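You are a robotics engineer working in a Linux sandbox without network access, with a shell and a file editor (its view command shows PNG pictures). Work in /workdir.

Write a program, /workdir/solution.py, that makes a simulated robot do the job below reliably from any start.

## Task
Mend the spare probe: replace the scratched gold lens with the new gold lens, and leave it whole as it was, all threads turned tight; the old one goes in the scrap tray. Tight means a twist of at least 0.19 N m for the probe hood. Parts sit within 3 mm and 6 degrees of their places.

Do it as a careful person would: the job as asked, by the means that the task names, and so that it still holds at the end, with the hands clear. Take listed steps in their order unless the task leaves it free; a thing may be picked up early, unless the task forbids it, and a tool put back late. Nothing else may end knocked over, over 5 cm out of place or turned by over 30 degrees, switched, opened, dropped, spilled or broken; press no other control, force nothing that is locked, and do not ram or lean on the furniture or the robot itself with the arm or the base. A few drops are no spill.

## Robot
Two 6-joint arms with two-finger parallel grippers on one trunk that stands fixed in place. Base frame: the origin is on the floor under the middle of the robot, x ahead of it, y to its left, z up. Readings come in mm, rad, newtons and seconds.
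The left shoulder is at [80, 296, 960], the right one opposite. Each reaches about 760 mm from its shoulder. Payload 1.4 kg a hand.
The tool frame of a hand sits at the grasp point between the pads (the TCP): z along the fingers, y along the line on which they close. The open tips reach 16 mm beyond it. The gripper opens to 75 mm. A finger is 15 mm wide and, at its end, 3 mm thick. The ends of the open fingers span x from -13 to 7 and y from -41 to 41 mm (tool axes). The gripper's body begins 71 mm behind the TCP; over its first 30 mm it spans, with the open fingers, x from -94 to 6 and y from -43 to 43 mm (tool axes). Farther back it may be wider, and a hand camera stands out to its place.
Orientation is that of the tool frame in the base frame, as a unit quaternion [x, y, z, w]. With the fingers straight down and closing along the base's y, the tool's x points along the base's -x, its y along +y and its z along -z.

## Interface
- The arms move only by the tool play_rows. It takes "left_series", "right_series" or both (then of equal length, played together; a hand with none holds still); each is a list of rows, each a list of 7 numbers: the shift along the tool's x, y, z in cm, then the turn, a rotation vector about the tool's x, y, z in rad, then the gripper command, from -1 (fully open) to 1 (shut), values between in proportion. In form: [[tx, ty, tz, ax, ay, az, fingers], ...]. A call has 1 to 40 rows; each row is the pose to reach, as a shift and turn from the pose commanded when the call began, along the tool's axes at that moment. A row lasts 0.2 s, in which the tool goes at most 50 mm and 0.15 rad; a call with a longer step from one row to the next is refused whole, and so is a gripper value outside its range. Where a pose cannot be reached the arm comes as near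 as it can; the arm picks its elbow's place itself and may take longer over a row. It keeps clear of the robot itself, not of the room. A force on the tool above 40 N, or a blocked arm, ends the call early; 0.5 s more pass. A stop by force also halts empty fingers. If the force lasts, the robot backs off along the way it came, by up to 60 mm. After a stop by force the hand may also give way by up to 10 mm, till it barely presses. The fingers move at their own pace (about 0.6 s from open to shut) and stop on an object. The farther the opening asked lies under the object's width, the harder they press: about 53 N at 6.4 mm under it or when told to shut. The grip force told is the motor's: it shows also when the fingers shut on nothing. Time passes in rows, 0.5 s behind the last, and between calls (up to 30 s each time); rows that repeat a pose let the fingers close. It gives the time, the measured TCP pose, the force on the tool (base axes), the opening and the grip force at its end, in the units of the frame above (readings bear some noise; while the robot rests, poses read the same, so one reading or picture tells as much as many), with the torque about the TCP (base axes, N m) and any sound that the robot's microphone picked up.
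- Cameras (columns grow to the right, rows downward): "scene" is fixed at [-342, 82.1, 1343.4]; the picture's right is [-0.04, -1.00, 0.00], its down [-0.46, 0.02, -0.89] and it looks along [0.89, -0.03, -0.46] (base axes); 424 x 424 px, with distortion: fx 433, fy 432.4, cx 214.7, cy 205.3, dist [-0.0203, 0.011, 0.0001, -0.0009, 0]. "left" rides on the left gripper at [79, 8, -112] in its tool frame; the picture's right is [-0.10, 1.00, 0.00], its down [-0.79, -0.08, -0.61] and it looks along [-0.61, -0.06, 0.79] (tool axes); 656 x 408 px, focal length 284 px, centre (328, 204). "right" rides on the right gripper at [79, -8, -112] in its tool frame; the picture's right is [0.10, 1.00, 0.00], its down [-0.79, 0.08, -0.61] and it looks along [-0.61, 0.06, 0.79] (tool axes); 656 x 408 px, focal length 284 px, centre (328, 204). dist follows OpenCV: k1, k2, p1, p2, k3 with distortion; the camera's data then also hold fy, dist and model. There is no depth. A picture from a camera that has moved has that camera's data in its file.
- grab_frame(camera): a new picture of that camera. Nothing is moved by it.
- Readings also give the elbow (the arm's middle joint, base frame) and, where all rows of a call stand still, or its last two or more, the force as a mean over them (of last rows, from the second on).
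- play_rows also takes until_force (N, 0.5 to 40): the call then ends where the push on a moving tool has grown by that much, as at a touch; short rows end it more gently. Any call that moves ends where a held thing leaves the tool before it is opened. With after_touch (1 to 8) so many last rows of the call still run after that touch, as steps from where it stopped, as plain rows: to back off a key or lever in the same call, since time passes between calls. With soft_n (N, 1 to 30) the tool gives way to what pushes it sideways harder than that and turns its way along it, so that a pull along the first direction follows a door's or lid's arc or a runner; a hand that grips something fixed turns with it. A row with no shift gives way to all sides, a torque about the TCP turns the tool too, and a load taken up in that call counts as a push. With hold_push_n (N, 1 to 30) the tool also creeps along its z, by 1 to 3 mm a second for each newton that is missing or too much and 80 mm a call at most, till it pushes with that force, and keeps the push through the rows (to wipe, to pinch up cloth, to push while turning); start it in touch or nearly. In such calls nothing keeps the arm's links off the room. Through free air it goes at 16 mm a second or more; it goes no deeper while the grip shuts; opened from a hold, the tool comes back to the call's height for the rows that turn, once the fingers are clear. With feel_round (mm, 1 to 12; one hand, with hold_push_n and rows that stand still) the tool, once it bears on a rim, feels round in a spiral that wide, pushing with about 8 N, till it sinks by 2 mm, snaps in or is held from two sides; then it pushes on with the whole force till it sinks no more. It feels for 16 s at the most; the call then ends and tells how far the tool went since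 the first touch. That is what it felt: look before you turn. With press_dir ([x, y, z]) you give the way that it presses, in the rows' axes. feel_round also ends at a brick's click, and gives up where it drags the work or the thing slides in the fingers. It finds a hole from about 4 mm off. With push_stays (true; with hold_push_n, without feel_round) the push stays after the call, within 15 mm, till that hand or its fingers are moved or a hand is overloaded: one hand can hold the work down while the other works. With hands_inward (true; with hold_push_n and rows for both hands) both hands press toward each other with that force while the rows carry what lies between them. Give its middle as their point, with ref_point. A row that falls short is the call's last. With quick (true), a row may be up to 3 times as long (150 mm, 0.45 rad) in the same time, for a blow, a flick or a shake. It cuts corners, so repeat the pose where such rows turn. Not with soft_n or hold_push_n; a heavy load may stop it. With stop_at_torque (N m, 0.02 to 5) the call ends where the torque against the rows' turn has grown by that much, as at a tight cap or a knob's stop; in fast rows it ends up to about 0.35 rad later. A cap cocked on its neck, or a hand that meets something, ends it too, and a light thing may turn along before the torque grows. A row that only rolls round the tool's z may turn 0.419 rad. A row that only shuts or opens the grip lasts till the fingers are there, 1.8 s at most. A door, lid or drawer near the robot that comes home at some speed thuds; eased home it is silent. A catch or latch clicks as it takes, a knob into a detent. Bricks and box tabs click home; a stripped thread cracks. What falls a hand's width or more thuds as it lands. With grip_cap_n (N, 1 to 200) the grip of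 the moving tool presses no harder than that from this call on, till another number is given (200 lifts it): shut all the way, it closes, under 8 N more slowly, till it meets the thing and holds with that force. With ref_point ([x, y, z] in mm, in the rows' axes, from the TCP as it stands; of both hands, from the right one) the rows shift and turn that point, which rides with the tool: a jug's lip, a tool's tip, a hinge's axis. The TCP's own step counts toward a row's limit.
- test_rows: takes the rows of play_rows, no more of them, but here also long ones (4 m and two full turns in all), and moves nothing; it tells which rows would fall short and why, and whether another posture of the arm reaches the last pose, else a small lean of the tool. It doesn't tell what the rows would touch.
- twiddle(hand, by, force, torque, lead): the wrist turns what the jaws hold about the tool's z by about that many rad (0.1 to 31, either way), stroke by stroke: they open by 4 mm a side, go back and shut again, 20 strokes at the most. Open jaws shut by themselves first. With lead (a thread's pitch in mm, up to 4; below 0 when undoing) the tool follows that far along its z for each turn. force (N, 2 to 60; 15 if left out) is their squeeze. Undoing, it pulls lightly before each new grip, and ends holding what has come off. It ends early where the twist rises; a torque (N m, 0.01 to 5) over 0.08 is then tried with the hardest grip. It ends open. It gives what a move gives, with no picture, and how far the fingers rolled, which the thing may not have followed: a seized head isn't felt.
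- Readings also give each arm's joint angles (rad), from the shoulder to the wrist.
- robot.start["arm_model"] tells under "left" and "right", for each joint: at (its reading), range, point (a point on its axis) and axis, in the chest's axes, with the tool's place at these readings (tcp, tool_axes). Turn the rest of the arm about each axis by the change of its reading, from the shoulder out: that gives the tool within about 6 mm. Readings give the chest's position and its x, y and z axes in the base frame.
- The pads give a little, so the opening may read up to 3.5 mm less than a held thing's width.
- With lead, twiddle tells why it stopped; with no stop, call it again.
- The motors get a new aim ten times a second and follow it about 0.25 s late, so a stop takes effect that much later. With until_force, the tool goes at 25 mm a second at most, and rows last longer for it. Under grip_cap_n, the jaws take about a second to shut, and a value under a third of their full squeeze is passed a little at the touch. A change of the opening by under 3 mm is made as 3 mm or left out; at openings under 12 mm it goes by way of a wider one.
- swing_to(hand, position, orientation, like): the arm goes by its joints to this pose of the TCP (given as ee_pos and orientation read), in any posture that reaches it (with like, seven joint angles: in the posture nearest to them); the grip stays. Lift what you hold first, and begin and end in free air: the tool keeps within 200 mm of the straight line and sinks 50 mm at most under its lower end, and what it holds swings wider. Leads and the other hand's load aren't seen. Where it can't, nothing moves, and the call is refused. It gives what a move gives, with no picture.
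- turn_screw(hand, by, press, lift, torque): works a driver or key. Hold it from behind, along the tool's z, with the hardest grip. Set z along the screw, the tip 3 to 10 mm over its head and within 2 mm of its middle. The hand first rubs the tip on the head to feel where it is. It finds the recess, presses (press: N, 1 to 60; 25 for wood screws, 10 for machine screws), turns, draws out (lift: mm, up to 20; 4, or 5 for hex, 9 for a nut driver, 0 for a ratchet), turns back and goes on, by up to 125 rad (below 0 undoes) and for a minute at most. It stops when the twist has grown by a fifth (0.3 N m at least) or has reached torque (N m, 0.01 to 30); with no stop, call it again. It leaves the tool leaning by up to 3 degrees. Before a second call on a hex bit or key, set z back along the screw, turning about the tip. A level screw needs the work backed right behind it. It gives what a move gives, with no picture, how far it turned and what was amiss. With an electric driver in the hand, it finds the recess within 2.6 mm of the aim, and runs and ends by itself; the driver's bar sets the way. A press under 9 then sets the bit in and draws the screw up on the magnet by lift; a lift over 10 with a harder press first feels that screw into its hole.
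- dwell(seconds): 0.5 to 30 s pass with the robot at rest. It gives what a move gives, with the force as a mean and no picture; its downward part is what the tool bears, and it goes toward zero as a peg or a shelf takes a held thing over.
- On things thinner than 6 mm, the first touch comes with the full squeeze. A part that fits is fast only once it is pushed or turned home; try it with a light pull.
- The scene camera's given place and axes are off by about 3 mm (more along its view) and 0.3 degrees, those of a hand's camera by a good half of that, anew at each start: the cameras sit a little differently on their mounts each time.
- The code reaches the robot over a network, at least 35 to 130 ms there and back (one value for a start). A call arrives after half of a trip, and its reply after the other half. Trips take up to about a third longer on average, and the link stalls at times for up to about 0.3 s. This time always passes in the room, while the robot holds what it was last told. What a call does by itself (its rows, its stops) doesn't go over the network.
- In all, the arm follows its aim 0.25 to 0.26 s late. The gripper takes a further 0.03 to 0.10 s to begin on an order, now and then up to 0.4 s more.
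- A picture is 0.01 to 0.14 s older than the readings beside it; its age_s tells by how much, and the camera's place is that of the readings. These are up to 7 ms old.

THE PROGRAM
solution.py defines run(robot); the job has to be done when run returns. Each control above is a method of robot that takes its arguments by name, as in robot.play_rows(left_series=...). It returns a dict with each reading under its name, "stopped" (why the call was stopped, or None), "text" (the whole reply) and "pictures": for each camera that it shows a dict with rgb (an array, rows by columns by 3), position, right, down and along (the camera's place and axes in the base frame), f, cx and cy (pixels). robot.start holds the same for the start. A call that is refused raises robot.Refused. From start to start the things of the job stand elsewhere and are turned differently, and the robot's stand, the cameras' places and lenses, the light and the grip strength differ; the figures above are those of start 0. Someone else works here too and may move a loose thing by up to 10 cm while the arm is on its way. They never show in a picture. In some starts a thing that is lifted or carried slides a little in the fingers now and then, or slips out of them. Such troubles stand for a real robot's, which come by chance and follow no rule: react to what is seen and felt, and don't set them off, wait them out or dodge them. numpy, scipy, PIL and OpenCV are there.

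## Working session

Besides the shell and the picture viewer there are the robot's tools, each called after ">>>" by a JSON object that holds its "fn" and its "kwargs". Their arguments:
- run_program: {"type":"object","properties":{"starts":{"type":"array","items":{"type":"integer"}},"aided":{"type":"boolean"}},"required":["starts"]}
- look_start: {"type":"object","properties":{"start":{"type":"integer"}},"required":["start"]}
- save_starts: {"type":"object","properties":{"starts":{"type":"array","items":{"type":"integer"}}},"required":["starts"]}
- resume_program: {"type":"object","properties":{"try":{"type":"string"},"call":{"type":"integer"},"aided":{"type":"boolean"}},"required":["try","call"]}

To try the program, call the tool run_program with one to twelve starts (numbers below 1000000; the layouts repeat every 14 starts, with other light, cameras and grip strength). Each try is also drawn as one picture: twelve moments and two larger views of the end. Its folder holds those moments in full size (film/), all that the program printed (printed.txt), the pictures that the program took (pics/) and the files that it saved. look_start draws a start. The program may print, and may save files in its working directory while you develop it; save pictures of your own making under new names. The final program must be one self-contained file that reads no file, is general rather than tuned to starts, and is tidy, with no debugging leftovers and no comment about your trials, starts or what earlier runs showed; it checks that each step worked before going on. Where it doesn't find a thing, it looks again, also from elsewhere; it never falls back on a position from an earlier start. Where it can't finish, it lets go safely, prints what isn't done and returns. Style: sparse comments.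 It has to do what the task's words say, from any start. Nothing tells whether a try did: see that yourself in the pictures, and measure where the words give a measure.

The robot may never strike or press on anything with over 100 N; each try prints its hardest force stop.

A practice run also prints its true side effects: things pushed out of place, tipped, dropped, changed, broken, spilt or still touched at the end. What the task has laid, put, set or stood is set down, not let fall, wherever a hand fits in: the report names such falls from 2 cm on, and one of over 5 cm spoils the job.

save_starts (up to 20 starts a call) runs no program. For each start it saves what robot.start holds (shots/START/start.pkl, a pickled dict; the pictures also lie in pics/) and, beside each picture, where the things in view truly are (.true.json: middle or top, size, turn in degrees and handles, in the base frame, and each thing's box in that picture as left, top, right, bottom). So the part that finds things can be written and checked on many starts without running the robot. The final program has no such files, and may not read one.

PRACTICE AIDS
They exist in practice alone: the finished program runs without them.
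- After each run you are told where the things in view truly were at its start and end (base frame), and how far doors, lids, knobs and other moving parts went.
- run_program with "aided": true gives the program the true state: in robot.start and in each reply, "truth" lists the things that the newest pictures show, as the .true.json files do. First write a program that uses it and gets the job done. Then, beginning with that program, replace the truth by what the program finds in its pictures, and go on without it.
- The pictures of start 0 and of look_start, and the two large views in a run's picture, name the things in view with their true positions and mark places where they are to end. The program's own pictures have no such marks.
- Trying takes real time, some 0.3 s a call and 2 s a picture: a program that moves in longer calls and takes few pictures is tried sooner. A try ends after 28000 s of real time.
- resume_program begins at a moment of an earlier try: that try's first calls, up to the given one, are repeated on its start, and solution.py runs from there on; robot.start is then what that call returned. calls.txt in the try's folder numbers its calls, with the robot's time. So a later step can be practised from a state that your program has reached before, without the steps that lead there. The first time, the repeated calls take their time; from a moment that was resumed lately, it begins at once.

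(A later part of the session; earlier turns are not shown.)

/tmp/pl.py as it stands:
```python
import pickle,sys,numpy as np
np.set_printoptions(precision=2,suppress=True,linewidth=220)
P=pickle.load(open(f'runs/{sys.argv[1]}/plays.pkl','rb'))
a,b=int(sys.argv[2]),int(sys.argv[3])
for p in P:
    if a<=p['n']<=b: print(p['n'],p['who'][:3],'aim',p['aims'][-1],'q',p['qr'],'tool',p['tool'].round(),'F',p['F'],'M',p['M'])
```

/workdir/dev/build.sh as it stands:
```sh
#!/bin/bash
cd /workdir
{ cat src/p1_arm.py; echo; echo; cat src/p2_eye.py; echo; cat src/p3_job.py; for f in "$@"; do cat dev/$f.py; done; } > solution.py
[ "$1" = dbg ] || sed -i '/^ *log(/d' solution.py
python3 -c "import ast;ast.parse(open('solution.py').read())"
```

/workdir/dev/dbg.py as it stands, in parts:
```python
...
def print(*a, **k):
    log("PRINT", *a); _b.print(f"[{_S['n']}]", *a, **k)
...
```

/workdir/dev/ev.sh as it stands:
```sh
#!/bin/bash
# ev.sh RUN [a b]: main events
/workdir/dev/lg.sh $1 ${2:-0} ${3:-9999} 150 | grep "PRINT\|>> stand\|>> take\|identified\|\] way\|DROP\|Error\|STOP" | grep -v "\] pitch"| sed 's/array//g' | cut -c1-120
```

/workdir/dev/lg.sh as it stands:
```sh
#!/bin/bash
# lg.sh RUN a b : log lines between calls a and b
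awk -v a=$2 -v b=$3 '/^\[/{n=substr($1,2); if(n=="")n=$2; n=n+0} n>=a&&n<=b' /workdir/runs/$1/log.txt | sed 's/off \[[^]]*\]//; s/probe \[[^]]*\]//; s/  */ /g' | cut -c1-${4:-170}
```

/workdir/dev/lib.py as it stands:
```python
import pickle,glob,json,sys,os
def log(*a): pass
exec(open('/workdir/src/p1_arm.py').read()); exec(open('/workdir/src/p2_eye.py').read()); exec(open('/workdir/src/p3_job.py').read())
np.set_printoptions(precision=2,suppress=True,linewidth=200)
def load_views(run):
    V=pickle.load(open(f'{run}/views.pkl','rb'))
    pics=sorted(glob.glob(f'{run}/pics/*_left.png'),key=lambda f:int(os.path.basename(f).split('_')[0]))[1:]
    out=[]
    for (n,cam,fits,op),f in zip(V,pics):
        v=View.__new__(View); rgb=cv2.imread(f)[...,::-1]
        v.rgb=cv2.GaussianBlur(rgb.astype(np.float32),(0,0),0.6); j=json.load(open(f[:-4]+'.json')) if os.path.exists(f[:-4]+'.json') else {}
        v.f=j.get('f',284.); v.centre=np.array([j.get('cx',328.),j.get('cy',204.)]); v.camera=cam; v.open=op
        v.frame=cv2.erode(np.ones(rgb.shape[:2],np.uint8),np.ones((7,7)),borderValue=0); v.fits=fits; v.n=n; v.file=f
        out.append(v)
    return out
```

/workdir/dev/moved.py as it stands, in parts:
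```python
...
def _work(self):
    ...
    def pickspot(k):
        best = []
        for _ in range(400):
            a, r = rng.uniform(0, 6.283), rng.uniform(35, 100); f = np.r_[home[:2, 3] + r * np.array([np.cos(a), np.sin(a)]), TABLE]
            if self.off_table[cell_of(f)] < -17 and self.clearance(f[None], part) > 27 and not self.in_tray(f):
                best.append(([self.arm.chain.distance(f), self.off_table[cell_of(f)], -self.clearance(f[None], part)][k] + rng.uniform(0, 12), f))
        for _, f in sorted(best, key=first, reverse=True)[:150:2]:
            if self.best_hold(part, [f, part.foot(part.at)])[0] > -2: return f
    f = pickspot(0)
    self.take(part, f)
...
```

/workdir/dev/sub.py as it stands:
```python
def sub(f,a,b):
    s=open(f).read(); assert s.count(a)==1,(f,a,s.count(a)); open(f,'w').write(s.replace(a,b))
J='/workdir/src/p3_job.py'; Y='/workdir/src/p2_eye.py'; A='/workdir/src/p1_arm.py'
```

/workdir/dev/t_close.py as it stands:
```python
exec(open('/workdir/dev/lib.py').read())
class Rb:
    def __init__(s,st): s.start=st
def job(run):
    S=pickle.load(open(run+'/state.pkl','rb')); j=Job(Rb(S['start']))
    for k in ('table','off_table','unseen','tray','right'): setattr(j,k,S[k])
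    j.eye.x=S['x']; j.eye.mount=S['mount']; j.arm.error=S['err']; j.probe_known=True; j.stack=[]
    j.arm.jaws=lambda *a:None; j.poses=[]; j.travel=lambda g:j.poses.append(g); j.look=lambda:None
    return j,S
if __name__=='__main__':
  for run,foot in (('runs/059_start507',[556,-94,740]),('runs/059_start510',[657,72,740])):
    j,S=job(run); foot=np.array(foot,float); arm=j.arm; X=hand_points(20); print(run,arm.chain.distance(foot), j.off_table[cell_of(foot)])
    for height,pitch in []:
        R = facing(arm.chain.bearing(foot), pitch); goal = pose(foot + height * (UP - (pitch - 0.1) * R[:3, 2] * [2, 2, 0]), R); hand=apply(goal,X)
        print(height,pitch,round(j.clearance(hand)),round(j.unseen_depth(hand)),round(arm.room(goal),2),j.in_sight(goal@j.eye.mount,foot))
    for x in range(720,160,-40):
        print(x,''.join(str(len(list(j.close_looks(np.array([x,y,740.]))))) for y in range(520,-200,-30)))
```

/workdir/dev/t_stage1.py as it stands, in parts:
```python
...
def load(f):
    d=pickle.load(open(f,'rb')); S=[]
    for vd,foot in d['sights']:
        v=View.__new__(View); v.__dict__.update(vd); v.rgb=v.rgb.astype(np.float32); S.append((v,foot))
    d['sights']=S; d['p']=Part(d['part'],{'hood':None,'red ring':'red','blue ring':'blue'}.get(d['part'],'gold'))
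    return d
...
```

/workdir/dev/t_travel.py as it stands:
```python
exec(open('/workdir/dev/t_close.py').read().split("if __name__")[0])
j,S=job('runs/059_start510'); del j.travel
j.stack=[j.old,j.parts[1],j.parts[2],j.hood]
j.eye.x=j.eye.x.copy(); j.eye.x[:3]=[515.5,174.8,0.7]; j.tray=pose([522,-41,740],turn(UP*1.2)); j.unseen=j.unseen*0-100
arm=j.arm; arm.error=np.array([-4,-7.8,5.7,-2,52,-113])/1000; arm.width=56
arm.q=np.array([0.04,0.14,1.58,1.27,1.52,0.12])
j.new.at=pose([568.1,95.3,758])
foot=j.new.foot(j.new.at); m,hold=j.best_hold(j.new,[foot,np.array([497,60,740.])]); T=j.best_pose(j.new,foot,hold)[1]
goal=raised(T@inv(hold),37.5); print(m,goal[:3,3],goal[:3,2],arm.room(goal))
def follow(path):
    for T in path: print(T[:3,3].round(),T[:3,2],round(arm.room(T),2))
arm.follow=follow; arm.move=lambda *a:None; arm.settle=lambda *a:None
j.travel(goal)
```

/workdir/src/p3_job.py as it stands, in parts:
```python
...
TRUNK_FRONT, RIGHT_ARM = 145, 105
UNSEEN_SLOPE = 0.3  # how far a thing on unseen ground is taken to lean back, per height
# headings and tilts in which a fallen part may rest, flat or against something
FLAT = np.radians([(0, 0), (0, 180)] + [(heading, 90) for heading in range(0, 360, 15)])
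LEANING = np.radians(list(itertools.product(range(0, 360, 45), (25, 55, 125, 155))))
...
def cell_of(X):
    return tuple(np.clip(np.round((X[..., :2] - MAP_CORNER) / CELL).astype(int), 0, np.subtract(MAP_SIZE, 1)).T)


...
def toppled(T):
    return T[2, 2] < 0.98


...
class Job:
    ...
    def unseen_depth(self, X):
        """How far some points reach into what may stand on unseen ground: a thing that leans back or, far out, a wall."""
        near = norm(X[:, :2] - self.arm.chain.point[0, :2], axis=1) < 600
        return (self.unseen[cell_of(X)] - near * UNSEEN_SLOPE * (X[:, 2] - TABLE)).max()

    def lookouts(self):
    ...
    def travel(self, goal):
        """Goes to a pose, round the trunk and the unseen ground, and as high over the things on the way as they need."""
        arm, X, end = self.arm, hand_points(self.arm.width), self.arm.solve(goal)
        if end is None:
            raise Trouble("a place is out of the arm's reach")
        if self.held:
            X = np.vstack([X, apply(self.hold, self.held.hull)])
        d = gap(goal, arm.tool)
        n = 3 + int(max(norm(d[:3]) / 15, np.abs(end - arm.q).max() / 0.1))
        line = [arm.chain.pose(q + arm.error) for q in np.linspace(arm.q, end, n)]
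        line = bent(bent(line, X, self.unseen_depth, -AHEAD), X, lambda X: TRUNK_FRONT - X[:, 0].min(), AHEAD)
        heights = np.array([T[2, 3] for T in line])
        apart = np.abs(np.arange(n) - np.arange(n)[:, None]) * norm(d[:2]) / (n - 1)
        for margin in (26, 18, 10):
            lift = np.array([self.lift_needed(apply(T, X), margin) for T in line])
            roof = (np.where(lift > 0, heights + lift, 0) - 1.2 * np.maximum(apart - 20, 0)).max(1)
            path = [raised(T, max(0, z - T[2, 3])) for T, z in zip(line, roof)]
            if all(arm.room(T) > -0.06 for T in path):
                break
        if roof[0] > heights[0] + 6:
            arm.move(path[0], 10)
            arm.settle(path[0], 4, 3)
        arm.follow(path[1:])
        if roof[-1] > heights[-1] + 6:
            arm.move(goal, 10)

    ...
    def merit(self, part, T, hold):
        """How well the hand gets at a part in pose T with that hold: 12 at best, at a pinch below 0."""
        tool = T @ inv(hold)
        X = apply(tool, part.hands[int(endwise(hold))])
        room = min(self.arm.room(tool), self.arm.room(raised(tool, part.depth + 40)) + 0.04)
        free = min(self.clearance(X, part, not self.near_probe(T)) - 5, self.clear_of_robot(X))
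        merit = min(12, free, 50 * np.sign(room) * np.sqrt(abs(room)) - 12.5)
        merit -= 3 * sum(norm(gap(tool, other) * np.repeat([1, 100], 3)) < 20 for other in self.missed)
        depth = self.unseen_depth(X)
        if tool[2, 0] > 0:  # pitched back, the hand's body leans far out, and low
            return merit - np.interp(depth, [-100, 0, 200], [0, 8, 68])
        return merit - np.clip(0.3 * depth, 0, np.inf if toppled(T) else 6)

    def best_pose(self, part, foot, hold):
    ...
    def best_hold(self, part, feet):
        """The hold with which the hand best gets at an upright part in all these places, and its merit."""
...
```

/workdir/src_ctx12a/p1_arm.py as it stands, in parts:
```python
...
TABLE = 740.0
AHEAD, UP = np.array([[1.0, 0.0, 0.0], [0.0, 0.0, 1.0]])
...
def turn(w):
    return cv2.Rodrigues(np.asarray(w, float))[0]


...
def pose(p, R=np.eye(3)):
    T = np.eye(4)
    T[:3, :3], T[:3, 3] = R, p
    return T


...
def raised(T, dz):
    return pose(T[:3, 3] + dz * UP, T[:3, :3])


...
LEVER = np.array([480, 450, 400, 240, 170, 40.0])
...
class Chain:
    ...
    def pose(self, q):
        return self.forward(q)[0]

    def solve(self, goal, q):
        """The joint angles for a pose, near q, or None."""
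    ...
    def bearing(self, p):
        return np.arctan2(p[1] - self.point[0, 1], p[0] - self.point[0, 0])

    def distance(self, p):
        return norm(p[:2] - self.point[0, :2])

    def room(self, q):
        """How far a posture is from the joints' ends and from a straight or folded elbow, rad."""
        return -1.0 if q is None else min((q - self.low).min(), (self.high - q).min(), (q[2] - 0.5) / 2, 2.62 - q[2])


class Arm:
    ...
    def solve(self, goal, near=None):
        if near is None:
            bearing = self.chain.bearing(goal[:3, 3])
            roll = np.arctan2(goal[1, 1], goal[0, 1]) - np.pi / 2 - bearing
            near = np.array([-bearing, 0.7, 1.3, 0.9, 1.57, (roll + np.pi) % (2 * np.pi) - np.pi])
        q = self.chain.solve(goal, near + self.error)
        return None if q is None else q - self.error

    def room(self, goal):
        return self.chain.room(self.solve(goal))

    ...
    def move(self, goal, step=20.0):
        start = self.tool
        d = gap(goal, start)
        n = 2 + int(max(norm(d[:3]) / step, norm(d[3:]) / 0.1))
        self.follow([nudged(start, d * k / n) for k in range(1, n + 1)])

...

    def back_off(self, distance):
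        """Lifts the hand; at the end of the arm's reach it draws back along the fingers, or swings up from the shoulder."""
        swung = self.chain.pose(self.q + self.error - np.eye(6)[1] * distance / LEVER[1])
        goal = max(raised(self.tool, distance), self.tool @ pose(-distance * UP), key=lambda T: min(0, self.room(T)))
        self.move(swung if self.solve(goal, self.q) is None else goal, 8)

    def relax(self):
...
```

>>> {"fn": "run_program", "kwargs": {"starts": [521,525,518,524,535,534,532,538], "aided": true}}

```text
start 521: the program ran to its end; ended at 645 s after 299 calls; force stops 0; side effects: none; picture: runs/061_start521/film.png
truly, at the start (base frame, mm): gold lens middle [543.0, -96.0, 750.0], turned 157.0 degrees; red stop ring middle [442.0, 159.0, 849.0], turned -45.0 degrees; probe hood middle [442.0, 159.0, 837.0], turned -45.0 degrees; scrap tray top [482.0, 16.0, 743.0], turned 92.0 degrees; leaflet middle [528.0, 306.0, 873.0], turned -47.0 degrees; optical flat case middle [202.0, 385.0, 749.0], turned -47.0 degrees; scrap tray middle [482.0, 16.0, 752.0], turned 92.0 degrees
truly, at the end (base frame, mm): gold lens middle [528.0, -59.0, 750.0], turned 126.0 degrees; red stop ring middle [442.0, 159.0, 849.0], turned -45.0 degrees; probe hood middle [442.0, 159.0, 837.0], turned -45.0 degrees; scrap tray top [482.0, 16.0, 743.0], turned 92.0 degrees; leaflet middle [528.0, 306.0, 873.0], turned -47.0 degrees; optical flat case middle [202.0, 385.0, 749.0], turned -47.0 degrees; scrap tray middle [482.0, 16.0, 752.0], turned 92.0 degrees
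truly, parts that move: brown mailer right back ear turns from 90 (shut) to 0 (open) degrees: 0 at the start, 0 to 0 on the way, 0 at the end; brown mailer right inner wall turns from 90 (shut) to 0 (open) degrees: 0 at the start, 0 to 0 on the way, 0 at the end
[594. -70.] 650 ['is not where it was'] True
[ 472. -140.] 603 ['is not where it was'] True
[536. -58.] 596 ['is not where it was'] True

start 525: the program ran to its end; ended at 569 s after 268 calls; force stops 1, the hardest at 42 N; side effects: none; picture: runs/061_start525/film.png
truly, at the start (base frame, mm): gold lens middle [576.0, 11.0, 750.0], turned -172.0 degrees; probe hood middle [442.0, 159.0, 837.0], turned -45.0 degrees; scrap tray top [509.0, 81.0, 743.0], turned 147.0 degrees; leaflet middle [601.0, 392.0, 873.0], turned -46.0 degrees; scrap tray middle [509.0, 81.0, 752.0], turned 147.0 degrees
truly, at the end (base frame, mm): gold lens middle [641.0, -32.0, 750.0], turned 158.0 degrees; red stop ring middle [442.0, 159.0, 849.0], turned -45.0 degrees; probe hood middle [442.0, 159.0, 837.0], turned -45.0 degrees; scrap tray top [509.0, 81.0, 743.0], turned 147.0 degrees; scrap tray middle [509.0, 81.0, 752.0], turned 147.0 degrees; leaflet middle [601.0, 392.0, 873.0], turned -46.0 degrees
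truly, parts that move: brown mailer right back ear turns from 90 (shut) to 0 (open) degrees: 0 at the start, 0 to 0 on the way, 0 at the end; brown mailer right inner wall turns from 90 (shut) to 0 (open) degrees: 0 at the start, 0 to 0 on the way, 0 at the end
[656. -11.] 672 ['issed the new lens'] True
ot(part.at), target])) < HOPELESS:
                                     ~~~~~~~~~~~~~~^^^^^^^^^^^^^^^^^^^^^^^^^^^^^^^^^^^^
  File "solution.py", line 1636, in g
    r = f(self, *a, **k)
  File "solution.py", line 1202, in best_hold
    merit = min(self.best_pose(part, foot, part.hold(lean))[0] for foot in feet)
  File "solution.py", line 1202, in <genexpr>
    merit = min(self.best_pose(part, foot, part.hold(lean))[0] for foot in feet)
                ~~~~~~~~~~~~~~^^^^^^^^^^^^^^^^^^^^^^^^^^^^^
  File "solution.py", line 1172, in best_pose
    T = part.resting(foot, self.arm.chain.bearing(foot) + swing - QUARTER * endwise(hold), landing(hold))
                           ~~~~~~~~~~~~~~~~~~~~~~^^^^^^
  File "solution.py", line 113, in bearing
    return np.arctan2(p[1] - self.point[0, 1], p[0] - self.point[0, 0])
                      ~^^^
TypeError: 'NoneType' object is not subscriptable

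start 518: the program ran to its end; ended at 275 s after 132 calls; force stops 0; side effects: pr rear is still touched; picture: runs/061_start518/film.png
truly, at the start (base frame, mm): gold lens middle [500.0, -53.0, 750.0], turned 78.0 degrees; red stop ring middle [442.0, 159.0, 849.0], turned -45.0 degrees; probe hood middle [442.0, 159.0, 837.0], turned -45.0 degrees; scrap tray top [450.0, 34.0, 743.0], turned -38.0 degrees; scrap tray middle [450.0, 34.0, 752.0], turned -38.0 degrees; optical flat case middle [202.0, 385.0, 749.0], turned -47.0 degrees; leaflet middle [553.0, 325.0, 873.0], turned -47.0 degrees
truly, at the end (base frame, mm): gold lens middle [355.0, 287.0, 993.0], turned 75.0 degrees; probe hood middle [442.0, 159.0, 837.0], turned -45.0 degrees; scrap tray top [450.0, 34.0, 743.0], turned -38.0 degrees; leaflet middle [553.0, 325.0, 873.0], turned -47.0 degrees; optical flat case middle [202.0, 385.0, 749.0], turned -47.0 degrees; scrap tray middle [450.0, 34.0, 752.0], turned -38.0 degrees; brown mailer right back ear middle [99.0, 525.0, 741.0], turned to 0.0 degrees (shut 90.0, open 0.0)
truly, parts that move: brown mailer right back ear turns from 90 (shut) to 0 (open) degrees: 0 at the start, 0 to 0 on the way, 0 at the end; brown mailer right inner wall turns from 90 (shut) to 0 (open) degrees: 0 at the start, 0 to 0 on the way, 0 at the end
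[610. -66.] 661 ['is not where it was'] True
[128] Stopped: the new lens does not come to rest at the table's height. Not done: the new lens is not on the probe; the scratched lens is not in the tray; the hood is not checked as tight.

start 524: the program ran to its end; ended at 617 s after 308 calls; force stops 0; side effects: none; picture: runs/061_start524/film.png
truly, at the start (base frame, mm): gold lens middle [563.0, 77.0, 750.0], turned -58.0 degrees; probe hood middle [513.0, 159.0, 837.0], turned -45.0 degrees; scrap tray top [514.0, -56.0, 743.0], turned -112.0 degrees; scrap tray middle [514.0, -56.0, 752.0], turned -112.0 degrees; optical flat case middle [272.0, 385.0, 749.0], turned -47.0 degrees; leaflet middle [620.0, 306.0, 873.0], turned -47.0 degrees
truly, at the end (base frame, mm): gold lens middle [613.0, -5.0, 750.0], turned -94.0 degrees; probe hood middle [513.0, 159.0, 837.0], turned -45.0 degrees; scrap tray top [514.0, -56.0, 743.0], turned -112.0 degrees; scrap tray middle [514.0, -56.0, 752.0], turned -112.0 degrees; optical flat case middle [272.0, 385.0, 749.0], turned -47.0 degrees; leaflet middle [620.0, 306.0, 873.0], turned -47.0 degrees
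truly, parts that move: brown mailer right inner wall turns from 90 (shut) to 0 (open) degrees: 0 at the start, 0 to 0 on the way, 0 at the end; brown mailer right wall top turns from 90 (shut) to 0 (open) degrees: 0 at the start, 0 to 0 on the way, 0 at the end; brown mailer right outer wall turns from 90 (shut) to 0 (open) degrees: -0 at the start, -0 to -0 on the way, -0 at the end; brown mailer right back ear turns from 90 (shut) to 0 (open) degrees: 0 at the start, 0 to 0 on the way, 0 at the end; brown mailer right lid wing turns from 90 (shut) to 0 (open) degrees: 0 at the start, 0 to 0 on the way, 0 at the end
[658.  50.] 648 ['is not where it was'] True
[640. 140.] 601 ["t of the arm's reach"] True
[618.  12.] 628 ["t of the arm's reach"] True

start 535: the program ran to its end; ended at 565 s after 268 calls; force stops 0; side effects: none; picture: runs/061_start535/film.png
truly, at the start (base frame, mm): gold lens middle [543.0, -96.0, 750.0], turned 157.0 degrees; red stop ring middle [442.0, 159.0, 849.0], turned -45.0 degrees; probe hood middle [442.0, 159.0, 837.0], turned -45.0 degrees; scrap tray top [482.0, 16.0, 743.0], turned 92.0 degrees; leaflet middle [528.0, 306.0, 873.0], turned -47.0 degrees; optical flat case middle [202.0, 385.0, 749.0], turned -47.0 degrees; scrap tray middle [482.0, 16.0, 752.0], turned 92.0 degrees
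truly, at the end (base frame, mm): gold lens middle [480.0, -65.0, 750.0], turned 98.0 degrees; probe hood middle [442.0, 159.0, 837.0], turned -45.0 degrees; scrap tray top [482.0, 16.0, 743.0], turned 92.0 degrees; leaflet middle [528.0, 306.0, 873.0], turned -47.0 degrees; optical flat case middle [202.0, 385.0, 749.0], turned -47.0 degrees; scrap tray middle [482.0, 16.0, 752.0], turned 92.0 degrees; brown mailer right back ear middle [99.0, 525.0, 741.0], turned to 0.0 degrees (shut 90.0, open 0.0)
truly, parts that move: brown mailer right back ear turns from 90 (shut) to 0 (open) degrees: 0 at the start, 0 to 0 on the way, 0 at the end; brown mailer right inner wall turns from 90 (shut) to 0 (open) degrees: 0 at the start, 0 to 0 on the way, 0 at the end
[602. -48.] 644 ['is not where it was'] True
[592. -87.] 658 [] True
[485. -65.] 560 ['is not where it was'] True

start 534: the program ran to its end; ended at 613 s after 308 calls; force stops 0; side effects: pr rear is still touched; picture: runs/061_start534/film.png
truly, at the start (base frame, mm): gold lens middle [598.0, 104.0, 750.0], turned -25.0 degrees; red stop ring middle [513.0, 230.0, 849.0], turned -45.0 degrees; probe hood middle [513.0, 230.0, 837.0], turned -45.0 degrees; scrap tray top [458.0, 127.0, 743.0], turned 12.0 degrees; sphere case middle [202.0, 385.0, 752.0], turned -47.0 degrees; optical flat case middle [272.0, 456.0, 749.0], turned -47.0 degrees; scrap tray middle [458.0, 127.0, 752.0], turned 12.0 degrees; brown mailer right inner wall middle [164.0, 487.0, 741.0], turned to 0.0 degrees (shut 90.0, open 0.0); leaflet middle [629.0, 441.0, 873.0], turned -45.0 degrees
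truly, at the end (base frame, mm): gold lens middle [384.0, 287.0, 988.0], turned -99.0 degrees; red stop ring middle [513.0, 230.0, 849.0], turned -45.0 degrees; probe hood middle [513.0, 230.0, 837.0], turned -45.0 degrees; scrap tray top [458.0, 127.0, 743.0], turned 12.0 degrees; scrap tray middle [458.0, 127.0, 752.0], turned 12.0 degrees; optical flat case middle [272.0, 456.0, 749.0], turned -47.0 degrees; sphere case middle [202.0, 385.0, 752.0], turned -47.0 degrees; leaflet middle [629.0, 441.0, 873.0], turned -45.0 degrees; brown mailer right inner wall middle [164.0, 487.0, 741.0], turned to 0.0 degrees (shut 90.0, open 0.0)
truly, parts that move: brown mailer right inner wall turns from 90 (shut) to 0 (open) degrees: 0 at the start, 0 to 0 on the way, 0 at the end; brown mailer right wall top turns from 90 (shut) to 0 (open) degrees: 0 at the start, 0 to 0 on the way, 0 at the end; brown mailer right outer wall turns from 90 (shut) to 0 (open) degrees: -0 at the start, -0 to -0 on the way, -0 at the end
[677.  73.] 657 ['is not where it was'] True
[660.  34.] 656 ['is not where it was'] True
[520.  75.] 512 ['is not where it was'] True
[306] Stopped: the place for the new lens is taken. Not done: the new lens is not on the probe; the scratched lens is not in the tray; the hood is not checked as tight.

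start 532: the program ran to its end; ended at 777 s after 383 calls; force stops 0; side effects: none; picture: runs/061_start532/film.png
truly, at the start (base frame, mm): gold lens middle [500.0, -53.0, 750.0], turned 78.0 degrees; red stop ring middle [442.0, 159.0, 849.0], turned -45.0 degrees; probe hood middle [442.0, 159.0, 837.0], turned -45.0 degrees; scrap tray top [450.0, 34.0, 743.0], turned -38.0 degrees; leaflet middle [553.0, 325.0, 873.0], turned -47.0 degrees; scrap tray middle [450.0, 34.0, 752.0], turned -38.0 degrees
truly, at the end (base frame, mm): gold lens middle [534.0, 9.0, 750.0], turned 54.0 degrees; probe hood middle [442.0, 159.0, 837.0], turned -45.0 degrees; scrap tray top [450.0, 34.0, 743.0], turned -38.0 degrees; leaflet middle [553.0, 325.0, 873.0], turned -47.0 degrees; scrap tray middle [450.0, 34.0, 752.0], turned -38.0 degrees
truly, parts that move: brown mailer right back ear turns from 90 (shut) to 0 (open) degrees: 0 at the start, 0 to 0 on the way, 0 at the end; brown mailer right inner wall turns from 90 (shut) to 0 (open) degrees: 0 at the start, 0 to 0 on the way, 0 at the end
[ 568. -101.] 647 ['is not where it was', ' not get down to the new lens'] True
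[ 431. -103.] 548 ['is not where it was'] True
[540.   6.] 563 ['issed the new lens'] True

start 538: the program ran to its end; ended at 630 s after 312 calls; force stops 0; side effects: none; picture: runs/061_start538/film.png
truly, at the start (base frame, mm): gold lens middle [563.0, 77.0, 750.0], turned -58.0 degrees; red stop ring middle [513.0, 159.0, 849.0], turned -45.0 degrees; probe hood middle [513.0, 159.0, 837.0], turned -45.0 degrees; scrap tray top [514.0, -56.0, 743.0], turned -112.0 degrees; scrap tray middle [514.0, -56.0, 752.0], turned -112.0 degrees; sphere case middle [202.0, 315.0, 752.0], turned -47.0 degrees; optical flat case middle [272.0, 385.0, 749.0], turned -47.0 degrees; leaflet middle [620.0, 306.0, 873.0], turned -47.0 degrees; brown mailer right inner wall middle [164.0, 416.0, 741.0], turned to 0.0 degrees (shut 90.0, open 0.0)
truly, at the end (base frame, mm): gold lens middle [599.0, -4.0, 750.0], turned -19.0 degrees; red stop ring middle [513.0, 159.0, 849.0], turned -45.0 degrees; probe hood middle [513.0, 159.0, 837.0], turned -45.0 degrees; scrap tray top [514.0, -56.0, 743.0], turned -112.0 degrees; scrap tray middle [514.0, -56.0, 752.0], turned -112.0 degrees; optical flat case middle [272.0, 385.0, 749.0], turned -47.0 degrees; sphere case middle [202.0, 315.0, 752.0], turned -47.0 degrees; leaflet middle [623.0, 310.0, 873.0], turned -46.0 degrees; brown mailer right inner wall middle [164.0, 416.0, 741.0], turned to 0.0 degrees (shut 90.0, open 0.0); brown mailer right lid wing middle [221.0, 592.0, 741.0], turned to 0.0 degrees (shut 90.0, open 0.0)
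truly, parts that move: brown mailer right inner wall turns from 90 (shut) to 0 (open) degrees: 0 at the start, 0 to 0 on the way, 0 at the end; brown mailer right lid wing turns from 90 (shut) to 0 (open) degrees: 0 at the start, 0 to 0 on the way, 0 at the end; brown mailer right wall top turns from 90 (shut) to 0 (open) degrees: 0 at the start, 0 to 0 on the way, 0 at the end; brown mailer right outer wall turns from 90 (shut) to 0 (open) degrees: -0 at the start, -0 to -0 on the way, -0 at the end; brown mailer right back ear turns from 90 (shut) to 0 (open) degrees: 0 at the start, 0 to 0 on the way, 0 at the end
[667.  92.] 641 ['is not where it was'] True
[662. 110.] 631 ["t of the arm's reach"] True
[602.  12.] 614 ["t of the arm's reach"] True
```

```bash
cd /workdir && dev/ev.sh 061_start525; n=$(grep -m1 STOP runs/061_start525/log.txt | sed 's/^\[ *\([0-9]*\).*/\1/'); dev/lg.sh 061_start525 $((n-8)) $((n+2)) 190 | grep -v "pitch\|perch"; python3 /tmp/pl.py 061_start525 $((n-6)) $((n+2)); echo ---; dev/lg.sh 061_start518 116 128 190| grep -v "pitch\|perch"; python3 /tmp/pl.py 061_start518 118 128; echo ---; dev/ev.sh 061_start532 0 200
```

```text
[ 17 29.1] >> take new lens [649.8 -9. 740. ]
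[ 52 96.8] >> take new lens [607.1 -45.6 740. ]
[ 103 203.1] identified new lens [655.5 -6.7 740. ] (([661.2, -9.7, 762. ]), ([0., 0., 1.]))
[ 110 224.5] >> take new lens [635.2 -35.5 740. ]
[ 149 299.7] >> take new lens [614.9 94.4 740. ]
[ 201 408.2] identified new lens [640.5 -34.7 740. ] (([646.1, -38.8, 762. ]), ([0., 0., 1.]))
[ 208 431.2] >> take new lens [499.9 0.2 740. ]
[ 220 459.2] STOP play_rows stopped in row 7 (left hand): the force on the tool passed its limit at 42 N (the readings a
[ 257 540.6] identified new lens [643.7 -38.5 740. ] (([646.5, -38.1, 761.7]), ([0., 0., 1.]))
[ 268 569.4] >> take new lens None
TypeError: 'NoneType' object is not subscriptable
[ 220 459.2] STOP play_rows stopped in row 7 (left hand): the force on the tool passed its limit at 42 N (the readings are from after the stop); the commanded pose is now the measured one | 
[ 221 461.3] >> let_go
214 ['creep', 'settle', 'pick'] aim [0.55 1.26 0.84 0.19 1.63 0.03] q [ 0.53  1.2   0.84  0.27  1.57 -0.02] tool [630. -32. 802.] F [-13.8, 12.2, 7.4] M [-1.68, -1.74, -1.01]
215 ['creep', 'settle', 'pick'] aim [0.56 1.27 0.84 0.19 1.63 0.04] q [ 0.53  1.2   0.84  0.27  1.57 -0.02] tool [629. -33. 801.] F [-15.9, 14.7, 10.4] M [-1.93, -1.86, -1.12]
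216 ['creep', 'settle', 'pick'] aim [0.56 1.28 0.84 0.19 1.63 0.04] q [ 0.53  1.2   0.84  0.27  1.57 -0.01] tool [629. -33. 801.] F [-15.8, 16.0, 9.0] M [-2.22, -2.08, -1.21]
217 ['creep', 'settle', 'pick'] aim [0.56 1.28 0.84 0.18 1.63 0.04] q [ 0.53  1.2   0.84  0.27  1.57 -0.01] tool [629. -33. 801.] F [-20.4, 19.8, 10.3] M [-2.5, -2.13, -1.23]
218 ['creep', 'settle', 'pick'] aim [0.56 1.28 0.84 0.19 1.63 0.04] q [ 0.53  1.2   0.84  0.27  1.57 -0.01] tool [629. -33. 801.] F [-22.7, 19.9, 9.9] M [-2.55, -2.26, -1.26]
219 ['creep', 'settle', 'pick'] aim [0.56 1.28 0.84 0.19 1.63 0.04] q [ 0.53  1.2   0.84  0.27  1.57 -0.01] tool [629. -34. 801.] F [-22.4, 20.3, 11.0] M [-2.63, -2.32, -1.29]
221 ['follow', 'move', 'pick'] aim [0.56 1.33 0.81 0.16 1.63 0.02] q [ 0.52  1.21  0.83  0.28  1.54 -0.02] tool [630. -32. 802.] F [-3.1, 2.9, 1.6] M [-0.56, -0.41, -0.25]
222 ['relax', 'let_go', 'g'] aim [ 0.53  1.22  0.83  0.26  1.55 -0.01] q [ 0.52  1.21  0.83  0.28  1.54 -0.02] tool [630. -33. 802.] F [-4.8, 4.7, 3.3] M [-0.73, -0.58, -0.4]
---
[ 128 261.2] lowered [ 3.1 18.5 14.6]
[ 128 261.2] PRINT Stopped: the new lens does not come to rest at the table's height. Not done: the new lens is not on the probe; the scratched lens is not in the tray; the hood is not check
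118 ['creep', 'glide', 'lower'] aim [0.8  1.27 0.85 0.31 1.72 0.24] q [0.76 1.22 0.85 0.41 1.8  0.26] tool [ 539. -116.  778.] F [-14.0, 17.9, 8.2] M [-2.33, -1.45, -0.34]
119 ['creep', 'glide', 'lower'] aim [0.8  1.29 0.85 0.31 1.72 0.23] q [0.76 1.22 0.85 0.4  1.8  0.26] tool [ 538. -116.  778.] F [-10.6, 17.9, 10.0] M [-2.38, -1.33, -0.33]
120 ['creep', 'glide', 'lower'] aim [0.78 1.26 0.85 0.33 1.75 0.25] q [0.76 1.22 0.85 0.4  1.8  0.26] tool [ 539. -114.  778.] F [-9.7, 13.0, 9.2] M [-2.17, -1.54, -0.46]
121 ['creep', 'glide', 'lower'] aim [0.8  1.27 0.85 0.31 1.72 0.24] q [0.76 1.22 0.85 0.41 1.79 0.26] tool [ 539. -116.  778.] F [-13.7, 19.1, 8.4] M [-2.28, -1.47, -0.37]
122 ['creep', 'glide', 'lower'] aim [0.8  1.29 0.85 0.31 1.72 0.23] q [0.76 1.22 0.85 0.4  1.79 0.26] tool [ 538. -116.  778.] F [-10.9, 17.8, 10.8] M [-2.4, -1.41, -0.35]
123 ['creep', 'glide', 'lower'] aim [0.8  1.3  0.85 0.3  1.72 0.23] q [0.76 1.22 0.85 0.4  1.79 0.26] tool [ 538. -116.  777.] F [-13.4, 20.3, 11.9] M [-2.52, -1.48, -0.37]
124 ['creep', 'glide', 'lower'] aim [0.78 1.26 0.85 0.33 1.75 0.25] q [0.76 1.22 0.85 0.4  1.8  0.26] tool [ 539. -115.  778.] F [-12.0, 15.5, 9.0] M [-2.34, -1.66, -0.47]
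125 ['creep', 'glide', 'lower'] aim [0.8  1.28 0.85 0.31 1.72 0.24] q [0.76 1.22 0.85 0.4  1.79 0.26] tool [ 538. -116.  778.] F [-11.1, 16.7, 9.9] M [-2.33, -1.46, -0.37]
126 ['creep', 'glide', 'lower'] aim [0.8  1.29 0.85 0.3  1.72 0.23] q [0.76 1.22 0.85 0.4  1.79 0.26] tool [ 538. -116.  778.] F [-11.0, 18.3, 11.9] M [-2.44, -1.47, -0.33]
127 ['creep', 'glide', 'lower'] aim [0.8  1.3  0.85 0.3  1.72 0.23] q [0.76 1.22 0.85 0.4  1.79 0.26] tool [ 538. -116.  777.] F [-13.6, 21.3, 11.4] M [-2.62, -1.52, -0.36]
128 ['creep', 'glide', 'lower'] aim [0.8  1.3  0.85 0.3  1.72 0.22] q [0.76 1.22 0.85 0.4  1.79 0.26] tool [ 538. -116.  777.] F [-14.1, 21.3, 12.6] M [-2.71, -1.6, -0.39]
---
[ 18 32.4] >> take new lens [566.8 -99.8 740. ]
[ 57 103.8] >> take new lens [ 538. -127.8 740. ]
[ 96 191.5] identified new lens [568.7 -93.6 740. ] (([ 566.7, -104.2, 761.8]), ([0., 0., 1.]))
[ 103 211.2] >> take new lens [ 450. -122.5 740. ]
[ 157 324.3] identified new lens [569.1 -99.4 740. ] (([ 571.3, -102.8, 763.6]), ([0., 0., 1.]))
[ 166 348.5] >> take new lens [ 429.9 -100.3 740. ]
```

```bash
cd /workdir && python3 - <<'E'
exec(open('dev/sub.py').read())
sub(J,"UNSEEN_SLOPE = 0.3  # how far a thing on unseen ground is taken to lean back, per height\n","UNSEEN_SLOPE = 0.3  # how far a thing on unseen ground is taken to lean back, per height\nFAR_OUT = 600  # from this far from the shoulder, unseen ground is taken for a wall\n")
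sub(J,"""        \"\"\"How far some points reach into what may stand on unseen ground: a thing that leans back or, far out, a wall.\"\"\"
        near = norm(X[:, :2] - self.arm.chain.point[0, :2], axis=1) < 600
        return (self.unseen[cell_of(X)] - near * UNSEEN_SLOPE * (X[:, 2] - TABLE)).max()
""","""        slope = UNSEEN_SLOPE * (self.arm.chain.distance(X) < FAR_OUT)
        return (self.unseen[cell_of(X)] - slope * (X[:, 2] - TABLE)).max()
""")
sub(A,"        return norm(p[:2] - self.point[0, :2])\n","        return norm(p[..., :2] - self.point[0, :2], axis=-1)\n")
sub(J,"""        return merit - np.clip(0.3 * depth, 0, np.inf if toppled(T) else 6)
""","""        strict = toppled(T) or self.arm.chain.distance(T[:3, 3]) > FAR_OUT
        return merit - np.clip(0.3 * depth, 0, np.inf if strict else 6)
""")
sub(J,"""            if all(arm.room(T) > -0.06 for T in path):
                break
""","""            if all(arm.room(T) > -0.06 for T in path):
                break
        else:
            path = [T if arm.room(T) > -0.06 else arm.swung(low, T[2, 3] - low[2, 3]) for T, low in zip(path, line)]
""")
sub(A,"""    def back_off(self, distance):
        \"\"\"Lifts the hand; at the end of the arm's reach it draws back along the fingers, or swings up from the shoulder.\"\"\"
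        swung = self.chain.pose(self.q + self.error - np.eye(6)[1] * distance / LEVER[1])
        goal = max(raised(self.tool, distance), self.tool @ pose(-distance * UP), key=lambda T: min(0, self.room(T)))
        self.move(swung if self.solve(goal, self.q) is None else goal, 8)
""","""    def swung(self, T, height):
        \"\"\"A pose lifted by a swing from the shoulder, which takes no more reach.\"\"\"
        hinge = pose(self.chain.point[1], turn(UP * self.chain.bearing(T[:3, 3])))
        return hinge @ pose(np.zeros(3), turn([0, -height / LEVER[1], 0])) @ inv(hinge) @ T

    def back_off(self, distance):
        \"\"\"Lifts the hand; at the end of the arm's reach it draws back along the fingers, or swings up.\"\"\"
        goal = max(raised(self.tool, distance), self.tool @ pose(-distance * UP), key=lambda T: min(0, self.room(T)))
        self.move(self.swung(self.tool, distance) if self.solve(goal, self.q) is None else goal, 8)
""")
E
cat > /tmp/ts.py <<'E'
exec(open('/workdir/dev/lib.py').read())
for n in (0,3,7):
    st=pickle.load(open(f'shots/{n}/start.pkl','rb')); ch=Chain(st); print(ch.at, ch.point[:2], ch.axis[:2])
E
python3 /tmp/ts.py
```

```text
[0.19 0.12 1.53 1.48 1.55 0.19] [[ 60.  300.  919.1]
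 [ 79.6 296.2 960. ]] [[ 0.    0.   -1.  ]
 [ 0.19  0.98  0.  ]]
[-0.77  0.08  1.59  1.47  1.57 -0.76] [[ 59.9 300.1 919. ]
 [ 74.3 314.  959.9]] [[ 0.    0.   -1.  ]
 [-0.7   0.72  0.  ]]
[0.17 0.09 1.57 1.47 1.59 0.16] [[ 60.  299.9 919.1]
 [ 79.7 296.6 960. ]] [[ 0.    0.   -1.  ]
 [ 0.17  0.99  0.  ]]
```

```bash
cd /workdir && python3 - <<'E'
exec(open('dev/sub.py').read())
sub(A,"""    def swung(self, T, height):
        \"\"\"A pose lifted by a swing from the shoulder, which takes no more reach.\"\"\"
        hinge = pose(self.chain.point[1], turn(UP * self.chain.bearing(T[:3, 3])))
        return hinge @ pose(np.zeros(3), turn([0, -height / LEVER[1], 0])) @ inv(hinge) @ T
""","""    def swung(self, q, height):
        \"\"\"The tool's pose when a posture is swung up from the shoulder, which takes no more reach.\"\"\"
        return self.chain.pose(q + self.error - np.eye(6)[1] * height / LEVER[1])
""")
sub(A,"self.swung(self.tool, distance)","self.swung(self.q, distance)")
sub(J,"""        line = [arm.chain.pose(q + arm.error) for q in np.linspace(arm.q, end, n)]
""","""        postures = np.linspace(arm.q, end, n)
        line = [arm.swung(q, 0) for q in postures]
""".replace("arm.swung(q, 0)","arm.chain.pose(q + arm.error)"))
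sub(J,"arm.swung(low, T[2, 3] - low[2, 3]) for T, low in zip(path, line)]","arm.swung(q, T[2, 3] - z) for T, q, z in zip(path, postures, heights)]")
s=open('dev/moved.py').read()
s=s.replace("< -17 and","< -30 and").replace("if self.best_hold(part, [f, part.foot(part.at)])[0] > -2: return f","if self.best_hold(part, [f, part.foot(part.at)])[0] > -2: return f\n        return part.foot(part.at)")
open('dev/moved.py','w').write(s)
E
python3 dev/t_travel.py | tail -8; dev/build.sh dbg moved
```

```text
[531. 158. 899.] [ 0.26  0.11 -0.96] 0.18
[537. 149. 901.] [ 0.27  0.11 -0.96] 0.14
[543. 140. 901.] [ 0.27  0.12 -0.95] 0.09
[548. 130. 901.] [ 0.28  0.12 -0.95] 0.03
[552. 121. 898.] [ 0.29  0.12 -0.95] -0.03
[570. 106. 906.] [ 0.43  0.07 -0.9 ] 0.14
[575.  95. 901.] [ 0.45  0.07 -0.89] 0.12
[580.  85. 888.] [ 0.45  0.07 -0.89] 0.1
```

>>> {"fn": "run_program", "kwargs": {"starts": [539,532,524,549,546,553,547,545], "aided": true}}

```text
start 539: the program ran to its end; ended at 733 s after 360 calls; force stops 0; side effects: none; picture: runs/062_start539/film.png
truly, at the start (base frame, mm): gold lens middle [576.0, 11.0, 750.0], turned -172.0 degrees; red stop ring middle [442.0, 159.0, 849.0], turned -45.0 degrees; probe hood middle [442.0, 159.0, 837.0], turned -45.0 degrees; scrap tray top [509.0, 81.0, 743.0], turned 147.0 degrees; scrap tray middle [509.0, 81.0, 752.0], turned 147.0 degrees; leaflet middle [601.0, 392.0, 873.0], turned -46.0 degrees
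truly, at the end (base frame, mm): gold lens middle [613.0, 104.0, 750.0], turned -126.0 degrees; probe hood middle [442.0, 159.0, 837.0], turned -45.0 degrees; scrap tray top [509.0, 81.0, 743.0], turned 147.0 degrees; leaflet middle [601.0, 392.0, 873.0], turned -46.0 degrees; scrap tray middle [509.0, 81.0, 752.0], turned 147.0 degrees
truly, parts that move: brown mailer right back ear turns from 90 (shut) to 0 (open) degrees: 0 at the start, 0 to 0 on the way, 0 at the end; brown mailer right inner wall turns from 90 (shut) to 0 (open) degrees: 0 at the start, 0 to 0 on the way, 0 at the end
[665.  22.] 666 ['issed the new lens'] True
[654. -14.] 672 ['issed the new lens'] True
[613. 102.] 587 ['issed the new lens'] True

start 532: the program ran to its end; ended at 464 s after 222 calls; force stops 0; side effects: pr rear is still touched; picture: runs/062_start532/film.png
truly, at the start (base frame, mm): gold lens middle [500.0, -53.0, 750.0], turned 78.0 degrees; red stop ring middle [442.0, 159.0, 849.0], turned -45.0 degrees; probe hood middle [442.0, 159.0, 837.0], turned -45.0 degrees; scrap tray top [450.0, 34.0, 743.0], turned -38.0 degrees; leaflet middle [553.0, 325.0, 873.0], turned -47.0 degrees; scrap tray middle [450.0, 34.0, 752.0], turned -38.0 degrees
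truly, at the end (base frame, mm): gold lens middle [351.0, 286.0, 989.0], turned 96.0 degrees; probe hood middle [442.0, 159.0, 837.0], turned -45.0 degrees; scrap tray top [450.0, 34.0, 743.0], turned -38.0 degrees; leaflet middle [553.0, 325.0, 873.0], turned -47.0 degrees; scrap tray middle [450.0, 34.0, 752.0], turned -38.0 degrees
truly, parts that move: brown mailer right back ear turns from 90 (shut) to 0 (open) degrees: 0 at the start, 0 to 0 on the way, 0 at the end; brown mailer right inner wall turns from 90 (shut) to 0 (open) degrees: 0 at the start, 0 to 0 on the way, 0 at the end
[585. -68.] 641 ['is not where it was'] True
[602. -51.] 646 ['is not where it was'] True
[220] Stopped: the place for the new lens is taken. Not done: the new lens is not on the probe; the scratched lens is not in the tray; the hood is not checked as tight.

start 524: the program ran to its end; ended at 467 s after 222 calls; force stops 0; side effects: pr rear is still touched; picture: runs/062_start524/film.png
truly, at the start (base frame, mm): gold lens middle [563.0, 77.0, 750.0], turned -58.0 degrees; probe hood middle [513.0, 159.0, 837.0], turned -45.0 degrees; scrap tray top [514.0, -56.0, 743.0], turned -112.0 degrees; scrap tray middle [514.0, -56.0, 752.0], turned -112.0 degrees; optical flat case middle [272.0, 385.0, 749.0], turned -47.0 degrees; leaflet middle [620.0, 306.0, 873.0], turned -47.0 degrees
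truly, at the end (base frame, mm): gold lens middle [355.0, 278.0, 982.0], turned -97.0 degrees; probe hood middle [513.0, 159.0, 837.0], turned -45.0 degrees; scrap tray top [514.0, -56.0, 743.0], turned -112.0 degrees; scrap tray middle [514.0, -56.0, 752.0], turned -112.0 degrees; optical flat case middle [272.0, 385.0, 749.0], turned -47.0 degrees; leaflet middle [620.0, 306.0, 873.0], turned -47.0 degrees
truly, parts that move: brown mailer right inner wall turns from 90 (shut) to 0 (open) degrees: 0 at the start, 0 to 0 on the way, 0 at the end; brown mailer right wall top turns from 90 (shut) to 0 (open) degrees: 0 at the start, 0 to 0 on the way, 0 at the end; brown mailer right outer wall turns from 90 (shut) to 0 (open) degrees: -0 at the start, -0 to -0 on the way, -0 at the end; brown mailer right back ear turns from 90 (shut) to 0 (open) degrees: 0 at the start, 0 to 0 on the way, 0 at the end; brown mailer right lid wing turns from 90 (shut) to 0 (open) degrees: 0 at the start, 0 to 0 on the way, 0 at the end
[654.  45.] 647 ['is not where it was'] True
[636. 123.] 602 ['is not where it was'] True
[220] Stopped: the place for the new lens is taken. Not done: the new lens is not on the probe; the scratched lens is not in the tray; the hood is not checked as tight.

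start 549: the program ran to its end; ended at 657 s after 305 calls; force stops 0; side effects: none; picture: runs/062_start549/film.png
truly, at the start (base frame, mm): gold lens middle [543.0, -96.0, 750.0], turned 157.0 degrees; red stop ring middle [442.0, 159.0, 849.0], turned -45.0 degrees; probe hood middle [442.0, 159.0, 837.0], turned -45.0 degrees; scrap tray top [482.0, 16.0, 743.0], turned 92.0 degrees; leaflet middle [528.0, 306.0, 873.0], turned -47.0 degrees; optical flat case middle [202.0, 385.0, 749.0], turned -47.0 degrees; scrap tray middle [482.0, 16.0, 752.0], turned 92.0 degrees
truly, at the end (base frame, mm): gold lens middle [560.0, -36.0, 750.0], turned 118.0 degrees; red stop ring middle [442.0, 159.0, 849.0], turned -45.0 degrees; probe hood middle [442.0, 159.0, 837.0], turned -45.0 degrees; scrap tray top [482.0, 16.0, 743.0], turned 92.0 degrees; leaflet middle [528.0, 306.0, 873.0], turned -47.0 degrees; optical flat case middle [202.0, 385.0, 749.0], turned -47.0 degrees; scrap tray middle [482.0, 16.0, 752.0], turned 92.0 degrees
truly, parts that move: brown mailer right back ear turns from 90 (shut) to 0 (open) degrees: 0 at the start, 0 to 0 on the way, 0 at the end; brown mailer right inner wall turns from 90 (shut) to 0 (open) degrees: 0 at the start, 0 to 0 on the way, 0 at the end
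[617. -30.] 647 ['is not where it was'] True
[ 517. -140.] 634 ['is not where it was'] True
[568. -36.] 610 ['is not where it was'] True

start 546: the program ran to its end; ended at 667 s after 334 calls; force stops 0; side effects: none; picture: runs/062_start546/film.png
truly, at the start (base frame, mm): gold lens middle [500.0, -53.0, 750.0], turned 78.0 degrees; red stop ring middle [442.0, 159.0, 849.0], turned -45.0 degrees; probe hood middle [442.0, 159.0, 837.0], turned -45.0 degrees; scrap tray top [450.0, 34.0, 743.0], turned -38.0 degrees; optical flat case middle [202.0, 385.0, 749.0], turned -47.0 degrees; leaflet middle [553.0, 325.0, 873.0], turned -47.0 degrees; scrap tray middle [450.0, 34.0, 752.0], turned -38.0 degrees
truly, at the end (base frame, mm): gold lens middle [553.0, 36.0, 750.0], turned 131.0 degrees; red stop ring middle [442.0, 159.0, 849.0], turned -45.0 degrees; probe hood middle [442.0, 159.0, 837.0], turned -45.0 degrees; scrap tray top [450.0, 34.0, 743.0], turned -38.0 degrees; leaflet middle [553.0, 325.0, 873.0], turned -47.0 degrees; optical flat case middle [202.0, 385.0, 749.0], turned -47.0 degrees; scrap tray middle [450.0, 34.0, 752.0], turned -38.0 degrees; brown mailer right lid wing middle [151.0, 592.0, 741.0], turned to 0.0 degrees (shut 90.0, open 0.0)
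truly, parts that move: brown mailer right back ear turns from 90 (shut) to 0 (open) degrees: 0 at the start, 0 to 0 on the way, 0 at the end; brown mailer right inner wall turns from 90 (shut) to 0 (open) degrees: 0 at the start, 0 to 0 on the way, 0 at the end; brown mailer right lid wing turns from 90 (shut) to 0 (open) degrees: 0 at the start, 0 to 0 on the way, 0 at the end
[603. -46.] 644 ['issed the new lens'] True
[435. -97.] 546 ['is not where it was'] True
[562.  29.] 570 ['issed the new lens'] True

start 553: the program ran to its end; ended at 755 s after 353 calls; force stops 0; side effects: none; picture: runs/062_start553/film.png
truly, at the start (base frame, mm): gold lens middle [576.0, 11.0, 750.0], turned -172.0 degrees; red stop ring middle [442.0, 159.0, 849.0], turned -45.0 degrees; probe hood middle [442.0, 159.0, 837.0], turned -45.0 degrees; scrap tray top [509.0, 81.0, 743.0], turned 147.0 degrees; optical flat case middle [202.0, 385.0, 749.0], turned -47.0 degrees; scrap tray middle [509.0, 81.0, 752.0], turned 147.0 degrees; leaflet middle [601.0, 392.0, 873.0], turned -46.0 degrees
truly, at the end (base frame, mm): gold lens middle [616.0, 91.0, 750.0], turned -130.0 degrees; probe hood middle [442.0, 159.0, 837.0], turned -45.0 degrees; scrap tray top [509.0, 81.0, 743.0], turned 147.0 degrees; leaflet middle [601.0, 392.0, 873.0], turned -46.0 degrees; optical flat case middle [202.0, 385.0, 749.0], turned -47.0 degrees; scrap tray middle [509.0, 81.0, 752.0], turned 147.0 degrees; brown mailer right back ear middle [99.0, 525.0, 741.0], turned to 0.0 degrees (shut 90.0, open 0.0)
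truly, parts that move: brown mailer right back ear turns from 90 (shut) to 0 (open) degrees: 0 at the start, 0 to 0 on the way, 0 at the end; brown mailer right lid wing turns from 90 (shut) to 0 (open) degrees: 0 at the start, 0 to 0 on the way, 0 at the end; brown mailer right inner wall turns from 90 (shut) to 0 (open) degrees: 0 at the start, 0 to 0 on the way, 0 at the end
[668.  27.] 667 ['issed the new lens'] True
[644. -24.] 668 ['issed the new lens'] True
[613.  89.] 592 ['issed the new lens'] True

start 547: the program ran to its end; ended at 84 s after 41 calls; force stops 0; side effects: none; picture: runs/062_start547/film.png
truly, at the start (base frame, mm): gold lens middle [518.0, -39.0, 750.0], turned 105.0 degrees; probe hood middle [513.0, 159.0, 837.0], turned -45.0 degrees; scrap tray top [654.0, 88.0, 743.0], turned -45.0 degrees; sphere case middle [202.0, 315.0, 752.0], turned -47.0 degrees; optical flat case middle [272.0, 385.0, 749.0], turned -47.0 degrees
truly, at the end (base frame, mm): gold lens middle [554.0, -34.0, 755.0], turned 178.0 degrees; probe hood middle [513.0, 159.0, 837.0], turned -45.0 degrees; scrap tray top [654.0, 88.0, 743.0], turned -45.0 degrees; leaflet middle [710.0, 318.0, 873.0], turned -35.0 degrees; scrap tray middle [654.0, 88.0, 752.0], turned -45.0 degrees
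[40] Stopped: it slipped out of the fingers. Not done: the new lens is not on the probe; the scratched lens is not in the tray; the hood is not checked as tight.

start 545: the program ran to its end; ended at 624 s after 313 calls; force stops 0; side effects: none; picture: runs/062_start545/film.png
truly, at the start (base frame, mm): gold lens middle [468.0, 166.0, 750.0], turned -168.0 degrees; probe hood middle [513.0, 88.0, 837.0], turned -45.0 degrees; scrap tray top [634.0, -21.0, 743.0], turned -91.0 degrees; sphere case middle [202.0, 244.0, 752.0], turned -47.0 degrees; optical flat case middle [272.0, 315.0, 749.0], turned -47.0 degrees; leaflet middle [612.0, 332.0, 873.0], turned -57.0 degrees; brown mailer right back ear middle [170.0, 455.0, 741.0], turned to 0.0 degrees (shut 90.0, open 0.0)
truly, at the end (base frame, mm): gold lens middle [556.0, 131.0, 750.0], turned -23.0 degrees; probe hood middle [513.0, 88.0, 837.0], turned -45.0 degrees; scrap tray top [634.0, -21.0, 743.0], turned -91.0 degrees; leaflet middle [654.0, 351.0, 873.0], turned -53.0 degrees; brown mailer right back ear middle [170.0, 455.0, 741.0], turned to 0.0 degrees (shut 90.0, open 0.0); brown mailer back wall middle [94.0, 533.0, 741.0], turned to -0.0 degrees (shut 90.0, open 0.0)
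truly, parts that move: brown mailer right back ear turns from 90 (shut) to 0 (open) degrees: 0 at the start, 0 to 0 on the way, 0 at the end; brown mailer right lid wing turns from 90 (shut) to 0 (open) degrees: 0 at the start, 0 to 0 on the way, 0 at the end; brown mailer back wall turns from 90 (shut) to 0 (open) degrees: -0 at the start, -0 to -0 on the way, -0 at the end; brown mailer right inner wall turns from 90 (shut) to 0 (open) degrees: 0 at the start, 0 to 0 on the way, 0 at the end; brown mailer right wall top turns from 90 (shut) to 0 (open) degrees: 0 at the start, 0 to 0 on the way, 0 at the end; brown mailer right outer wall turns from 90 (shut) to 0 (open) degrees: -0 at the start, -0 to -0 on the way, -0 at the end
[566. 152.] 527 ['is not where it was'] True
[550. 186.] 503 ['is not where it was'] True
[549. 126.] 519 ['is not where it was'] True
```

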